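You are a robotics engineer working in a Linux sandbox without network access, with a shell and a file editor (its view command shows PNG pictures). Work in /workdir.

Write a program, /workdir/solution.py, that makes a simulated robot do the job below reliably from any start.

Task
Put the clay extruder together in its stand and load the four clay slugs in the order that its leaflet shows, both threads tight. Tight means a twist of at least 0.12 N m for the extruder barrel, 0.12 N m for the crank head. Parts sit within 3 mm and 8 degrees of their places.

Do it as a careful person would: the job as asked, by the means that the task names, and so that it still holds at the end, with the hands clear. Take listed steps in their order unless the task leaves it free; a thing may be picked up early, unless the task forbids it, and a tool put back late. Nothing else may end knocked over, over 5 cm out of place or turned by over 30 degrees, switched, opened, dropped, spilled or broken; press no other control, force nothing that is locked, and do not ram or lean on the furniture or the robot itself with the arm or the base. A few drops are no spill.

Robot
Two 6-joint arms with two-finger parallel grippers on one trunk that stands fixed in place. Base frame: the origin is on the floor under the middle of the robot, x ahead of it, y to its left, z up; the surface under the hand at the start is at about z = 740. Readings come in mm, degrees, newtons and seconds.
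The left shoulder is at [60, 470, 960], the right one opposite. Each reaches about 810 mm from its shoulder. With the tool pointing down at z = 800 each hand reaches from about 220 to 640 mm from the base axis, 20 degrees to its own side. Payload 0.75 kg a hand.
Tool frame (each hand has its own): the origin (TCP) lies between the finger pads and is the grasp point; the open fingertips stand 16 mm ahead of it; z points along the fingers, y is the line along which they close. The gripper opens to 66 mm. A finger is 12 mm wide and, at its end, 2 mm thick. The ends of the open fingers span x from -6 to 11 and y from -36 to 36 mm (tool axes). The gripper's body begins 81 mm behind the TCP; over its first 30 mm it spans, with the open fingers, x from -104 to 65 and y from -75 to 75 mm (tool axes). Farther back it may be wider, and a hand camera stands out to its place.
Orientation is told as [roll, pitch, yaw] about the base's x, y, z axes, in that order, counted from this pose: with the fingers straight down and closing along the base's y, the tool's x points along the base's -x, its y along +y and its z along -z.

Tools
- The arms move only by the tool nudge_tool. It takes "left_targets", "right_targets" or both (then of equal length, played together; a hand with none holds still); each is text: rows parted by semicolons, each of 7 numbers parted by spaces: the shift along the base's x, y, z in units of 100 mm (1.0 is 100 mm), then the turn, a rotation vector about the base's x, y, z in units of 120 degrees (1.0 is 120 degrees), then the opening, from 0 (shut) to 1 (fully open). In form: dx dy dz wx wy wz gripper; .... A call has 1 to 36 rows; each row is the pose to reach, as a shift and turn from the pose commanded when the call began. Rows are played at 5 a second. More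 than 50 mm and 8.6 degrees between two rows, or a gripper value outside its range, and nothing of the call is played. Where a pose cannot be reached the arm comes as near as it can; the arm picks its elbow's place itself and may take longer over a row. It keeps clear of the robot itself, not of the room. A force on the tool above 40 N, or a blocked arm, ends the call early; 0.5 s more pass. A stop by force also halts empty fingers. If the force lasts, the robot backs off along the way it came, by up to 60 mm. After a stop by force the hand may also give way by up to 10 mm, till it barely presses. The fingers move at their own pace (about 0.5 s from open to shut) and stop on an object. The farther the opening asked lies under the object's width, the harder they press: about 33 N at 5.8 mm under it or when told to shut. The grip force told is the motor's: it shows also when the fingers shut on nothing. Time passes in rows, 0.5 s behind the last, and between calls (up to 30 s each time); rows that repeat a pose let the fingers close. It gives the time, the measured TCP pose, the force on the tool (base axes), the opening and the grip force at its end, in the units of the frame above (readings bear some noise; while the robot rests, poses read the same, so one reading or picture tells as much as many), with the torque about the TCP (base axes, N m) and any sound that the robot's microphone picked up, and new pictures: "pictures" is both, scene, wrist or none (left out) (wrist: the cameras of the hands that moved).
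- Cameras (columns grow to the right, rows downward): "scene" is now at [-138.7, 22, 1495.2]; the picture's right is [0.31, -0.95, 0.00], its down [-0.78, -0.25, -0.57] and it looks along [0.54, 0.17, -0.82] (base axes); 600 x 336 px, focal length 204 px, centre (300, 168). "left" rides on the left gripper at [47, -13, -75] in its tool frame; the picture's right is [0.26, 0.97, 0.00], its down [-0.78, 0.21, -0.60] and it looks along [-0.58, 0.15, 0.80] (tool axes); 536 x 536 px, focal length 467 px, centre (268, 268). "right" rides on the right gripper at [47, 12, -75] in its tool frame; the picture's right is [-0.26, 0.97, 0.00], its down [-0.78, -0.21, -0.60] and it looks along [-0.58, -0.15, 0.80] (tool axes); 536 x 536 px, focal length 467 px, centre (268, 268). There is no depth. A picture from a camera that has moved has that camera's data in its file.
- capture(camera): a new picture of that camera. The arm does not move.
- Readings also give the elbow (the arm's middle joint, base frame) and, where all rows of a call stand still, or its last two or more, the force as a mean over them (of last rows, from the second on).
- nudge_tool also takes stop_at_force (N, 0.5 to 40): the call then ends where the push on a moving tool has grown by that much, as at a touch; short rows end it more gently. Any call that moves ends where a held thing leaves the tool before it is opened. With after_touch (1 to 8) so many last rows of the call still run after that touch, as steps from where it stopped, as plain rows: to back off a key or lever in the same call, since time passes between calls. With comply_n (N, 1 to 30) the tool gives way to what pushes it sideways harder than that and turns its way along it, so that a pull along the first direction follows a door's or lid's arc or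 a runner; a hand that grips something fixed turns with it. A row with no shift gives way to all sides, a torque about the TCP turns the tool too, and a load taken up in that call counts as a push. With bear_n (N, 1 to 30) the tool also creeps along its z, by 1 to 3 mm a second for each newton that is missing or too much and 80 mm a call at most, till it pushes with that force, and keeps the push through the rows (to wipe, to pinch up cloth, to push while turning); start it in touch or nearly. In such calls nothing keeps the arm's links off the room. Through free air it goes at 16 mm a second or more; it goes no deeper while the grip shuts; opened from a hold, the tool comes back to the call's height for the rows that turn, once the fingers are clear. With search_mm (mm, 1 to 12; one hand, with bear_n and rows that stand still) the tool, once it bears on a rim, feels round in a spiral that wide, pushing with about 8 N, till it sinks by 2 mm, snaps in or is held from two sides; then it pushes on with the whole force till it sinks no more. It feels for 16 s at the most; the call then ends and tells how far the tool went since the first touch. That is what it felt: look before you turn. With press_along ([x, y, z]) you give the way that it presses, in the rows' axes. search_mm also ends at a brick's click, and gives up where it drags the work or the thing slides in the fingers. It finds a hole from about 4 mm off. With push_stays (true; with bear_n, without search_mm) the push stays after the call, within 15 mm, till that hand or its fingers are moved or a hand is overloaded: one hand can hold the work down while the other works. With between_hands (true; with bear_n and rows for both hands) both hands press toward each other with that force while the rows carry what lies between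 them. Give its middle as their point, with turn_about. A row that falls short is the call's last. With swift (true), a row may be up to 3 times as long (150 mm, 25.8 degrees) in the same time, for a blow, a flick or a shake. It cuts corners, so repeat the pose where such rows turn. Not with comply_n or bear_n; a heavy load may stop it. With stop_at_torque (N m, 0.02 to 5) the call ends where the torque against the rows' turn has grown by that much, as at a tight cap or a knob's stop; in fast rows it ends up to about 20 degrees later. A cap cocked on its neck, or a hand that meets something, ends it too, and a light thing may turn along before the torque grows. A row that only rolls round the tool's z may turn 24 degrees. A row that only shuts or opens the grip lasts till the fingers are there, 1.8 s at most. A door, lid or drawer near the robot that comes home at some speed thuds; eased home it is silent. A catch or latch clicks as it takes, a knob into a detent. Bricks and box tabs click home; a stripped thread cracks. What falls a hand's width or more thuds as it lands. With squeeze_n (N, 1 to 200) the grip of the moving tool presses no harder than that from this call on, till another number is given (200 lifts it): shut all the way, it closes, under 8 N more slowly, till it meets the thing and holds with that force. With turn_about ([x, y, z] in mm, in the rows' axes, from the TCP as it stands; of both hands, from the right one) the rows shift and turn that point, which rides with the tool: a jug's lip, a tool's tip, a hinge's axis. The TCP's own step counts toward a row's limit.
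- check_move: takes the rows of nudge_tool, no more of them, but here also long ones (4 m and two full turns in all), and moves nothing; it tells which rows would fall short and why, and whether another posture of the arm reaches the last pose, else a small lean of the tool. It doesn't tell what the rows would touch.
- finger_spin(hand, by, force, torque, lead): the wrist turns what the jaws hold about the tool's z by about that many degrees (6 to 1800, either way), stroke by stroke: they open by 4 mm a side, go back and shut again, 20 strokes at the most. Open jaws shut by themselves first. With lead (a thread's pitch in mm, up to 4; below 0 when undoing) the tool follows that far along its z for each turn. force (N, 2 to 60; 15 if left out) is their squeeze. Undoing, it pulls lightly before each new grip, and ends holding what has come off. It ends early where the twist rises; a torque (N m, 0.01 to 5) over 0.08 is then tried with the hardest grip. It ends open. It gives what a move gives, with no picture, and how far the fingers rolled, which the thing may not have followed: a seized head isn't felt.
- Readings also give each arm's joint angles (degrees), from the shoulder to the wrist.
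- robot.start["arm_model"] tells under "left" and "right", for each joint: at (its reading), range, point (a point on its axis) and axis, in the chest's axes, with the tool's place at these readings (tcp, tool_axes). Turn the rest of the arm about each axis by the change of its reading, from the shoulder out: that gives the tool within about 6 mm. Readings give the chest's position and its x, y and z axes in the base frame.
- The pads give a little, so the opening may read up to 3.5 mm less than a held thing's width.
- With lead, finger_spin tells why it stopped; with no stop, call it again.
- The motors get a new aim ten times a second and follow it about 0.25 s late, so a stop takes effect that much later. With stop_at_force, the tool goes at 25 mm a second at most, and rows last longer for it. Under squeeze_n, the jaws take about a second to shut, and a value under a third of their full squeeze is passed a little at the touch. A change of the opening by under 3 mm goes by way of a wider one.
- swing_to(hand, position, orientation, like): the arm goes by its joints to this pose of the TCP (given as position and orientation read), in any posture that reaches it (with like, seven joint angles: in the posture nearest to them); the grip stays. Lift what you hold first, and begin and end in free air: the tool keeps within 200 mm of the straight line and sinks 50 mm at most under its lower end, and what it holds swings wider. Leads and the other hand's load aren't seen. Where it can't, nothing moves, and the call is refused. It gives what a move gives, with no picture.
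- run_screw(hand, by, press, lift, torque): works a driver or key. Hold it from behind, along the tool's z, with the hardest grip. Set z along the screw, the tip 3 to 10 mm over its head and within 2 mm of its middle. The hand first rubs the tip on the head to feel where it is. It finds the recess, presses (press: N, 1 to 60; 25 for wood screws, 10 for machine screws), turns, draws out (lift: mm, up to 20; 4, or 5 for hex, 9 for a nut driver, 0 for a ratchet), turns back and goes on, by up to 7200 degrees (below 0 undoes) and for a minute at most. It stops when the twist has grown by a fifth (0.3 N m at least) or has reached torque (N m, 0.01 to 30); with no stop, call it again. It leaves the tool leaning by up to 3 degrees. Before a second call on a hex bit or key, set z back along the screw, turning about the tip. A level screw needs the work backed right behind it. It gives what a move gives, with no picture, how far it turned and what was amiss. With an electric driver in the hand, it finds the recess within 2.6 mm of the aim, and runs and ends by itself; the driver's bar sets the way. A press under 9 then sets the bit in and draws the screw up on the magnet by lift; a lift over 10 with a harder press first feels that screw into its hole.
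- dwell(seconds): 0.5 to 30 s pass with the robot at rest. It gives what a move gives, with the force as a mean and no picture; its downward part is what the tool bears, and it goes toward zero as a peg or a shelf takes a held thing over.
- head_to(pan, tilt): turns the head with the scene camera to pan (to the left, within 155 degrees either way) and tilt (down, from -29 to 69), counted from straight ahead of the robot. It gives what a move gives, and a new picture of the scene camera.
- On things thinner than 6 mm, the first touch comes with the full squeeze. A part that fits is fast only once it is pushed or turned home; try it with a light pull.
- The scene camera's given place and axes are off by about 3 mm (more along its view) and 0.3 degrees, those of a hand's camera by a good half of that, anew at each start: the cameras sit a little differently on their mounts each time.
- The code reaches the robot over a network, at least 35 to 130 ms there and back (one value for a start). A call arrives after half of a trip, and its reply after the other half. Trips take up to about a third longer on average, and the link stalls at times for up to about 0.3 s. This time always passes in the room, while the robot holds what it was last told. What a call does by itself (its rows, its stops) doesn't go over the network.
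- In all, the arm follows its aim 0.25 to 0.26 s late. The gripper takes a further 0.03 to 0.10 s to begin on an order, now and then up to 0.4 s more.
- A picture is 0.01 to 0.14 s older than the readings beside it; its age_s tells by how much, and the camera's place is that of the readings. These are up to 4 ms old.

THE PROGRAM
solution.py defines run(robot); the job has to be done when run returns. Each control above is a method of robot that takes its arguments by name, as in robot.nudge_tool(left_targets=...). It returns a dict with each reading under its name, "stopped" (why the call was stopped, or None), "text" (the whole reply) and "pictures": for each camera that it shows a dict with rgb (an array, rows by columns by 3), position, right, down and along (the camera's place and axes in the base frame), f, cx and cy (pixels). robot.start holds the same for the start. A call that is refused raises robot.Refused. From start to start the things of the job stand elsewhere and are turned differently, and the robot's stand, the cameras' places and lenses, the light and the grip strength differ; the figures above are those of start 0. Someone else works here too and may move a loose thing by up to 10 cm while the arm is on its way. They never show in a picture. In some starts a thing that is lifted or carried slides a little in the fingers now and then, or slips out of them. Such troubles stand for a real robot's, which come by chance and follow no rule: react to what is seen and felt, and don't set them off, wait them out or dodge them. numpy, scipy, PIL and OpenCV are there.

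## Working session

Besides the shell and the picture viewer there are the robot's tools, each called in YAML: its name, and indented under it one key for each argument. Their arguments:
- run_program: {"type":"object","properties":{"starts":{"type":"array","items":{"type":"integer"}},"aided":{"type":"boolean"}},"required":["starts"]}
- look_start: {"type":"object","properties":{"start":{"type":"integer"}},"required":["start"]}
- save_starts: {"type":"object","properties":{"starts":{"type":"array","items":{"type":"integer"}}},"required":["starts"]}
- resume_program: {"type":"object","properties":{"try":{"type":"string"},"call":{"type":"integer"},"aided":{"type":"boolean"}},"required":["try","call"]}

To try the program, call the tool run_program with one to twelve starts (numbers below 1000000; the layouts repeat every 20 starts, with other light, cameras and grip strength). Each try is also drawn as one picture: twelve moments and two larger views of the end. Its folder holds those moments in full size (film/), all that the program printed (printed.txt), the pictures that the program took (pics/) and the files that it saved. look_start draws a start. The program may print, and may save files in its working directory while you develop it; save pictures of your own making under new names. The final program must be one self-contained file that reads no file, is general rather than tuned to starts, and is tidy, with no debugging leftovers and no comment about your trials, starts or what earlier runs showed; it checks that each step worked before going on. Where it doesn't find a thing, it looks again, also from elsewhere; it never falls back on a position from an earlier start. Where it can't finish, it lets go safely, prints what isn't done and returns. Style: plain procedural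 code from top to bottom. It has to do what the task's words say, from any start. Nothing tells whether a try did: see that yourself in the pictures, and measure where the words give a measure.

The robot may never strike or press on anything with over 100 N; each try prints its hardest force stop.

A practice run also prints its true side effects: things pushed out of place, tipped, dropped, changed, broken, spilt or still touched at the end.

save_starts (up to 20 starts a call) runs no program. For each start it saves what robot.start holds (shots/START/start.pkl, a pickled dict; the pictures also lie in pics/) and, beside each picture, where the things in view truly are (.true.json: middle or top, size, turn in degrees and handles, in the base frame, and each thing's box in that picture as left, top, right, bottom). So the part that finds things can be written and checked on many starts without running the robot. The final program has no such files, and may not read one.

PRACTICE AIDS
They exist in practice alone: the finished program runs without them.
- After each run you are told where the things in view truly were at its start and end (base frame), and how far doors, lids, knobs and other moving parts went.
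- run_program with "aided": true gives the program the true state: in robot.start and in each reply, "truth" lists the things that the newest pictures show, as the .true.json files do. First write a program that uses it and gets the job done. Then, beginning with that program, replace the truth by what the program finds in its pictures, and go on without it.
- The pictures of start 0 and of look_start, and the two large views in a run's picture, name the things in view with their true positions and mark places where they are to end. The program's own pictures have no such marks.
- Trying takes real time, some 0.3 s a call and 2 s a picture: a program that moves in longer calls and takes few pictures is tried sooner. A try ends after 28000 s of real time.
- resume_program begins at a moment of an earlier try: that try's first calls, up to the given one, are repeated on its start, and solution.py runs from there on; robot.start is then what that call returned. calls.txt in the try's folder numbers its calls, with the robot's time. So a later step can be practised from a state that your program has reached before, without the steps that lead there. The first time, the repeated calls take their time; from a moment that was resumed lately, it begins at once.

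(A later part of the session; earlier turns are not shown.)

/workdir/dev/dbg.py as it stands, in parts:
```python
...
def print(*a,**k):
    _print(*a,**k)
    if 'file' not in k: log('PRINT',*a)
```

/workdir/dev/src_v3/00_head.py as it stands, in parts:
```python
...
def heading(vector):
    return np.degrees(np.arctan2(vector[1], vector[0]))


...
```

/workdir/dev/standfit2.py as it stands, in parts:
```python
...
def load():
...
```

```bash
cd /workdir; python3 - <<'E'
import pickle,numpy as np,glob
for f in sorted(glob.glob('dev/src/*.py'))[:1]: exec(open(f).read())
np.set_printoptions(precision=1,suppress=True,linewidth=250)
def calls(d):
    f=open(d+'/calls.pkl','rb');o=[]
    while True:
        try:o.append(pickle.load(f))
        except EOFError:return o
for d,a,b in(('runs/026_start149',244,270),('runs/026_start150',250,284)):
    try: C=calls(d)
    except Exception as e: print(e);continue
    for c in C:
        if a<=c['n']<=b: print(c['n'],c['rows'],'true',c['true'][1],'aim',c['aim'][1],'yaw %.0f'%heading(c['true'][0][:,1]),'F',np.array(c['F']),'Tz',c['T'][2],'op',c['op'],'q',c['qr'],'lag',c['qc']-c['qr'])
E
```

```text
244 3 true [424.1  89.4 857.2] aim [424.1  81.5 856.7] yaw 81 F [-9.2  9.5  3.7] Tz 0.01 op 27.9 q [-47.  -37.6  55.2   0.3  71.2 -40.5] lag [ 0.  -0.1 -0.1  0.1  0.   0.2]
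245 3 true [424.1  89.5 857.1] aim [424.1  81.5 856.6] yaw 69 F [-8.5  8.   4.2] Tz 0.05 op 27.9 q [-47.  -37.6  55.3   0.3  71.2 -28.4] lag [ 0.  -0.1 -0.2  0.1  0.1  0. ]
246 3 true [424.1  89.6 857.1] aim [424.1  81.5 856.6] yaw 57 F [-8.8  8.6  4.7] Tz 0.05 op 27.9 q [-47.  -37.6  55.3   0.3  71.2 -16.3] lag [ 0.  -0.1 -0.2  0.1  0.1 -0. ]
247 3 true [423.9  89.7 856.8] aim [424.1  81.5 856.5] yaw 45 F [-8.1  8.8  4.3] Tz 0.07 op 27.9 q [-47.  -37.5  55.3   0.3  71.3  -4.5] lag [ 0.  -0.1 -0.2  0.1  0.1  0.2]
248 3 true [423.9  89.8 856.7] aim [424.1  81.5 856.5] yaw 33 F [-7.5  6.8  5.1] Tz 0.19 op 27.5 q [-47.  -37.5  55.3   0.3  71.3   7.1] lag [ 0.  -0.  -0.2  0.1  0.1  0.6]
249 3 true [424.   89.8 856.7] aim [424.1  81.5 856.5] yaw 33 F [-8.3  8.7  4.8] Tz 0.18 op 27.6 q [-47.  -37.5  55.2   0.2  71.3   7.4] lag [-0.  -0.1 -0.2  0.2  0.1  0.3]
250 3 true [424.1  89.9 856.7] aim [424.1  81.5 856.4] yaw 22 F [-2.1  1.8  8. ] Tz 0.32 op 27.6 q [-47.  -37.5  55.2   0.2  71.4  18.8] lag [-0.  -0.  -0.2  0.2  0.1  0.9]
251 3 true [424.1  89.9 856.7] aim [424.1  81.5 856.4] yaw 22 F [-2.3  1.5  8.1] Tz 0.31 op 27.6 q [-47.  -37.5  55.2   0.3  71.3  18.8] lag [-0.  -0.  -0.3  0.1  0.2  0.8]
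252 1 true [424.1  90.4 856.8] aim [424.1  81.5 856.4] yaw 18 F [-12.6  13.2   4.2] Tz 0.4 op 27.8 q [-47.  -37.5  55.1   0.3  71.5  22.2] lag [-0.  -0.1 -0.2  0.1 -0.1  1.4]
253 3 true [424.2  90.4 856.7] aim [424.1  81.5 856.4] yaw 18 F [-2.1  1.4  8.3] Tz 0.37 op 27.8 q [-47.  -37.4  55.1   0.3  71.5  22.4] lag [-0.  -0.1 -0.2  0.1 -0.1  1.2]
254 1 true [424.5  90.8 856.7] aim [424.1  81.5 856.4] yaw 15 F [-2.1  2.1  8.6] Tz 0.45 op 28.2 q [-47.  -37.5  55.2   0.5  71.5  26.1] lag [-0.  -0.  -0.2 -0.1  0.   1.6]
255 3 true [424.5  90.8 856.7] aim [424.1  81.5 856.4] yaw 14 F [-3.3  1.7  9.3] Tz 0.36 op 28.2 q [-47.  -37.5  55.2   0.5  71.5  26.3] lag [-0.  -0.  -0.2 -0.1  0.   1.4]
256 1 true [424.5  91.7 857.1] aim [424.1  81.5 856.4] yaw 10 F [-10.5  10.7   6.7] Tz 0.36 op 28.6 q [-46.9 -37.3  54.8   0.5  72.1  30.7] lag [-0.1 -0.2  0.1 -0.1 -0.6  1. ]
257 3 true [424.6  91.6 857.1] aim [424.1  81.5 856.4] yaw 10 F [-2.4  3.1  9.1] Tz 0.35 op 28.6 q [-46.9 -37.3  54.8   0.5  72.1  30.7] lag [-0.1 -0.2  0.1 -0.1 -0.6  1. ]
258 1 true [425.4  92.  856.7] aim [423.8  81.8 855. ] yaw 6 F [-0.5 -0.7  9.9] Tz 0.32 op 28.0 q [-46.8 -37.3  55.    0.5  71.8  34.4] lag [-0.2 -0.   0.  -0.  -0.3  1.2]
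259 3 true [425.7  92.3 856.7] aim [423.8  81.8 855. ] yaw 5 F [-2.7  2.8 10.1] Tz 0.15 op 28.0 q [-46.8 -37.3  55.    0.5  71.8  35.6] lag [-0.3 -0.  -0.  -0.  -0.3  0. ]
260 3 true [427.4  93.6 856.7] aim [424.1  81.5 856.3] yaw -6 F [-6.8 10.   8.6] Tz 0.23 op 26.4 q [-46.6 -37.3  54.9   0.7  71.8  46.9] lag [-0.4 -0.2  0.  -0.3 -0.3  0.7]
261 3 true [427.4  93.5 856.6] aim [424.1  81.5 856.3] yaw -6 F [-1.2  3.2  9.9] Tz 0.18 op 26.4 q [-46.6 -37.3  55.    0.6  71.7  47. ] lag [-0.4 -0.1 -0.  -0.2 -0.2  0.6]
262 1 true [427.8  94.  856.7] aim [424.1  81.5 856.3] yaw -10 F [-1.5  3.9  9.1] Tz 0.3 op 26.4 q [-46.5 -37.3  55.    0.7  71.7  50.9] lag [-0.5 -0.1 -0.1 -0.2 -0.2  0.7]
263 3 true [427.8  93.9 856.8] aim [424.1  81.5 856.3] yaw -10 F [-1.1  2.7  8.6] Tz 0.24 op 26.3 q [-46.5 -37.3  54.9   0.7  71.8  51. ] lag [-0.5 -0.1 -0.  -0.2 -0.2  0.6]
264 1 true [428.1  94.6 857. ] aim [424.   81.6 855.9] yaw -14 F [-9.6 15.   3.7] Tz 0.15 op 25.6 q [-46.5 -37.4  55.    0.7  71.8  54.9] lag [-0.6 -0.  -0.1 -0.2 -0.2  0.7]
265 3 true [428.2  94.6 857. ] aim [424.   81.6 855.9] yaw -14 F [-0.7  4.2  9.1] Tz 0.08 op 25.4 q [-46.5 -37.3  54.9   0.8  71.9  55.4] lag [-0.5 -0.1 -0.  -0.3 -0.3  0.2]
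267 3 true [425.1  91.8 852.2] aim [423.9  81.8 855. ] yaw -25 F [ 12.  -12.5   0. ] Tz 0.01 op 0.1 q [-47.  -36.9  55.1   0.8  71.4  65.1] lag [-0.1 -0.4 -0.2 -0.3  0.2  2.5]
268 5 true [425.8  91.8 852.1] aim [427.6  80.7 866.5] yaw -25 F [  8.3 -10.3   0.5] Tz -0.03 op 0.1 q [-47.  -36.9  55.1   1.1  71.3  65.1] lag [ 0.  -1.6 -0.4 -0.2  0.1 -0. ]
269 2 true [425.1  91.2 852.2] aim [427.6  80.7 866.5] yaw -25 F [ 3.4 -4.6 -0.2] Tz 0.01 op 66.0 q [-47.  -36.9  55.1   0.7  71.3  65.1] lag [ 0.  -1.5 -0.4  0.1  0.2 -0. ]
270 12 true [425.6  91.1 923.3] aim [426.2  81.7 936.7] yaw -25 F [-9.2  8.2 -4.3] Tz 0.02 op 66.0 q [-46.9 -40.5  47.7   0.7  82.3  65.2] lag [-0.  -1.6 -0.1  0.1 -0.2 -0.1]
250 3 true [413.4  88.6 856.2] aim [419.6  79.9 854.2] yaw 80 F [-1.2  3.   6.4] Tz 0.08 op 28.3 q [-46.8 -38.5  57.6  -1.3  68.6 -34.6] lag [-0.1 -0.3  0.3 -0.1 -0.2  0.5]
251 3 true [413.4  88.7 856.1] aim [419.5  79.9 854.1] yaw 68 F [ 5.9 -5.2  7.9] Tz 0.09 op 28.3 q [-46.8 -38.5  57.7  -1.2  68.6 -22.7] lag [-0.1 -0.3  0.3 -0.2 -0.2  0.5]
252 3 true [413.7  88.5 855.9] aim [419.5  79.8 854.1] yaw 57 F [ 5.2 -5.3  8.3] Tz 0.14 op 28.3 q [-46.8 -38.5  57.6  -1.1  68.5 -11.1] lag [-0.1 -0.4  0.4 -0.1 -0.3  0.9]
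253 3 true [413.7  88.5 855.9] aim [419.5  79.8 854.1] yaw 56 F [ 5.1 -4.2  8.6] Tz 0.12 op 28.3 q [-46.8 -38.5  57.6  -1.   68.6 -10.9] lag [-0.1 -0.4  0.5 -0.2 -0.3  0.7]
254 1 true [413.6  88.7 856. ] aim [419.5  79.8 854.1] yaw 53 F [-6.7  7.   2.9] Tz 0.14 op 28.3 q [-46.8 -38.5  57.7  -1.1  68.5  -7.1] lag [-0.1 -0.4  0.4 -0.2 -0.3  0.9]
255 3 true [413.6  88.8 856. ] aim [419.5  79.8 854.1] yaw 52 F [-5.2  6.6  3.5] Tz 0.15 op 28.3 q [-46.8 -38.5  57.7  -1.1  68.5  -6.9] lag [-0.1 -0.3  0.4 -0.2 -0.3  0.7]
256 1 true [413.7  88.8 855.9] aim [419.4  79.9 853.7] yaw 49 F [ 6.5 -5.7  7.8] Tz 0.22 op 28.3 q [-46.8 -38.5  57.6  -1.   68.6  -3.5] lag [-0.1 -0.4  0.5 -0.2 -0.4  1.2]
257 3 true [413.7  88.7 855.9] aim [419.4  79.9 853.7] yaw 49 F [ 6.2 -6.4  9.3] Tz 0.2 op 28.3 q [-46.8 -38.5  57.7  -1.   68.5  -3.4] lag [-0.1 -0.3  0.4 -0.2 -0.3  1.1]
258 1 true [413.8  88.7 855.9] aim [419.5  79.8 854. ] yaw 45 F [ 5.7 -4.9  7.3] Tz 0.27 op 28.3 q [-46.8 -38.5  57.7  -1.   68.5   0.6] lag [-0.1 -0.4  0.4 -0.2 -0.3  1.1]
259 3 true [413.8  88.7 855.8] aim [419.5  79.8 854. ] yaw 45 F [ 5.3 -4.9  7.3] Tz 0.23 op 28.3 q [-46.8 -38.5  57.7  -1.   68.4   0.7] lag [-0.1 -0.4  0.4 -0.2 -0.3  1. ]
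260 1 true [413.9  88.6 855.8] aim [419.5  79.8 854. ] yaw 41 F [ 7.2 -5.3  8.3] Tz 0.29 op 28.3 q [-46.8 -38.5  57.7  -1.   68.4   4.5] lag [-0.1 -0.4  0.5 -0.1 -0.3  1.3]
261 3 true [414.   88.4 855.7] aim [419.5  79.8 854. ] yaw 41 F [ 6.4 -5.5  8.9] Tz 0.28 op 28.3 q [-46.8 -38.5  57.6  -1.1  68.4   4.7] lag [-0.1 -0.5  0.5 -0.1 -0.3  1.1]
262 1 true [414.2  88.1 855.4] aim [419.5  79.9 854. ] yaw 37 F [ 11.  -11.5  10.2] Tz 0.29 op 28.3 q [-46.9 -38.5  57.7  -0.9  68.2   8.4] lag [-0.1 -0.4  0.5 -0.2 -0.1  1.4]
263 3 true [414.4  88.1 855.4] aim [419.5  79.9 854. ] yaw 37 F [ 10.1 -10.3   9.3] Tz 0.27 op 28.3 q [-46.8 -38.5  57.8  -1.   68.1   8.6] lag [-0.1 -0.4  0.4 -0.2  0.   1.1]
264 1 true [414.3  88.1 855.4] aim [419.5  79.9 854. ] yaw 33 F [ 3.8 -3.6  5.2] Tz 0.26 op 28.6 q [-46.8 -38.5  57.8  -1.1  68.1  12.7] lag [-0.1 -0.4  0.5 -0.1 -0.1  1.1]
265 3 true [414.3  88.3 855.3] aim [419.5  79.9 854. ] yaw 33 F [ 4.4 -4.1  6.5] Tz 0.23 op 28.6 q [-46.8 -38.5  57.8  -1.1  68.1  12.9] lag [-0.1 -0.4  0.4 -0.1 -0.1  0.8]
266 1 true [414.2  88.5 855.1] aim [419.5  79.9 854. ] yaw 29 F [10.  -9.5  8.2] Tz 0.25 op 28.7 q [-46.8 -38.5  57.8  -1.   68.2  16.3] lag [-0.1 -0.5  0.5 -0.1 -0.2  1.4]
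267 3 true [414.3  88.3 854.9] aim [419.5  79.9 854. ] yaw 29 F [ 9.6 -8.5  8. ] Tz 0.22 op 28.6 q [-46.8 -38.5  57.9  -0.9  68.   16.6] lag [-0.1 -0.5  0.4 -0.2 -0.   1.1]
268 1 true [413.8  88.6 854.6] aim [419.5  79.9 854. ] yaw 25 F [-2.8  2.   4.1] Tz 0.22 op 29.0 q [-46.9 -38.6  58.   -0.9  68.   20.6] lag [-0.1 -0.5  0.3 -0.2 -0.1  1.1]
269 3 true [413.8  88.7 854.6] aim [419.5  79.9 854. ] yaw 25 F [-0.7  1.8  4.7] Tz 0.15 op 29.0 q [-46.9 -38.6  58.   -0.9  68.   20.8] lag [-0.1 -0.4  0.3 -0.2 -0.1  1. ]
270 1 true [413.9  88.9 854.5] aim [419.5  79.9 853.9] yaw 21 F [ 4.9 -4.9  6.8] Tz 0.21 op 29.0 q [-46.9 -38.5  57.9  -0.9  68.1  24.4] lag [-0.1 -0.5  0.4 -0.3 -0.2  1.3]
271 3 true [413.9  89.  854.4] aim [419.5  79.9 853.9] yaw 21 F [ 4.8 -5.   7.2] Tz 0.17 op 29.0 q [-46.9 -38.5  58.   -0.9  68.1  24.6] lag [-0.1 -0.5  0.4 -0.3 -0.2  1.1]
272 1 true [414.6  89.3 853.6] aim [419.5  79.9 853.9] yaw 16 F [ 6.7 -6.2  7. ] Tz 0.02 op 27.9 q [-46.8 -38.5  58.   -0.8  67.9  29.3] lag [-0.2 -0.6  0.3 -0.3 -0.   0.4]
273 3 true [414.7  90.1 853.3] aim [419.5  79.9 853.9] yaw 4 F [ 3.2 -1.7  6.3] Tz 0.09 op 27.1 q [-46.8 -38.5  58.1  -0.7  67.9  40.9] lag [-0.2 -0.6  0.4 -0.4 -0.2  0.8]
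274 3 true [414.6  90.1 852.7] aim [419.5  79.9 853.9] yaw -7 F [ 7.3 -5.7  7.1] Tz 0.28 op 27.0 q [-46.7 -38.5  58.2  -0.8  67.8  52.3] lag [-0.2 -0.7  0.4 -0.3 -0.2  1.4]
275 3 true [414.6  90.3 852.7] aim [419.5  79.9 853.9] yaw -7 F [ 7.6 -5.1  7.3] Tz 0.24 op 27.1 q [-46.7 -38.5  58.2  -0.8  67.8  52.5] lag [-0.2 -0.7  0.4 -0.3 -0.2  1.2]
276 1 true [415.1  90.9 852.4] aim [419.5  79.9 853.8] yaw -11 F [ 6.5 -4.9  7.9] Tz 0.32 op 27.6 q [-46.6 -38.5  58.3  -0.8  67.8  56.3] lag [-0.3 -0.7  0.4 -0.3 -0.2  1.4]
277 3 true [415.1  91.  852.4] aim [419.5  79.9 853.8] yaw -11 F [ 2.6 -0.9  5.8] Tz 0.29 op 27.6 q [-46.6 -38.5  58.3  -0.8  67.7  56.5] lag [-0.3 -0.7  0.4 -0.3 -0.2  1.3]
278 1 true [415.7  91.7 852.5] aim [419.5  79.9 853.8] yaw -15 F [ 2.9 -0.2  5.3] Tz 0.14 op 26.6 q [-46.6 -38.5  58.3  -0.7  67.7  60.7] lag [-0.4 -0.7  0.3 -0.4 -0.3  1. ]
279 3 true [415.7  91.8 852.5] aim [419.5  79.9 853.8] yaw -15 F [1.7 0.4 5.5] Tz 0.13 op 26.6 q [-46.5 -38.5  58.4  -0.7  67.7  60.9] lag [-0.4 -0.7  0.3 -0.4 -0.2  0.8]
280 1 true [415.9  91.9 852.4] aim [419.4  80.  853.4] yaw -20 F [ 4.2 -2.7  2. ] Tz 0.03 op 21.4 q [-46.6 -38.5  58.4  -0.6  67.7  65. ] lag [-0.4 -0.6  0.3 -0.5 -0.2  0.7]
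282 3 true [412.9  88.5 852.1] aim [419.5  79.9 853.8] yaw -20 F [ 9.1 -8.8 -0.1] Tz 0.0 op 0.0 q [-47.  -38.5  58.5  -0.8  67.4  65.5] lag [ 0.1 -0.7  0.4 -0.4 -0.1 12.3]
283 5 true [411.9  88.4 850.6] aim [422.8  76.8 864.5] yaw -20 F [ 3.5 -4.6 -0.7] Tz -0.01 op 0.0 q [-47.  -38.4  58.5  -1.   67.5  65.5] lag [ 0.  -1.6 -0.4  0.  -0.   0.2]
284 2 true [412.   88.4 850.7] aim [422.8  76.8 864.5] yaw -20 F [ 2.6 -1.9 -1.3] Tz -0.03 op 66.1 q [-47.  -38.4  58.5  -1.   67.5  65.5] lag [ 0.  -1.6 -0.4  0.  -0.   0.2]
```

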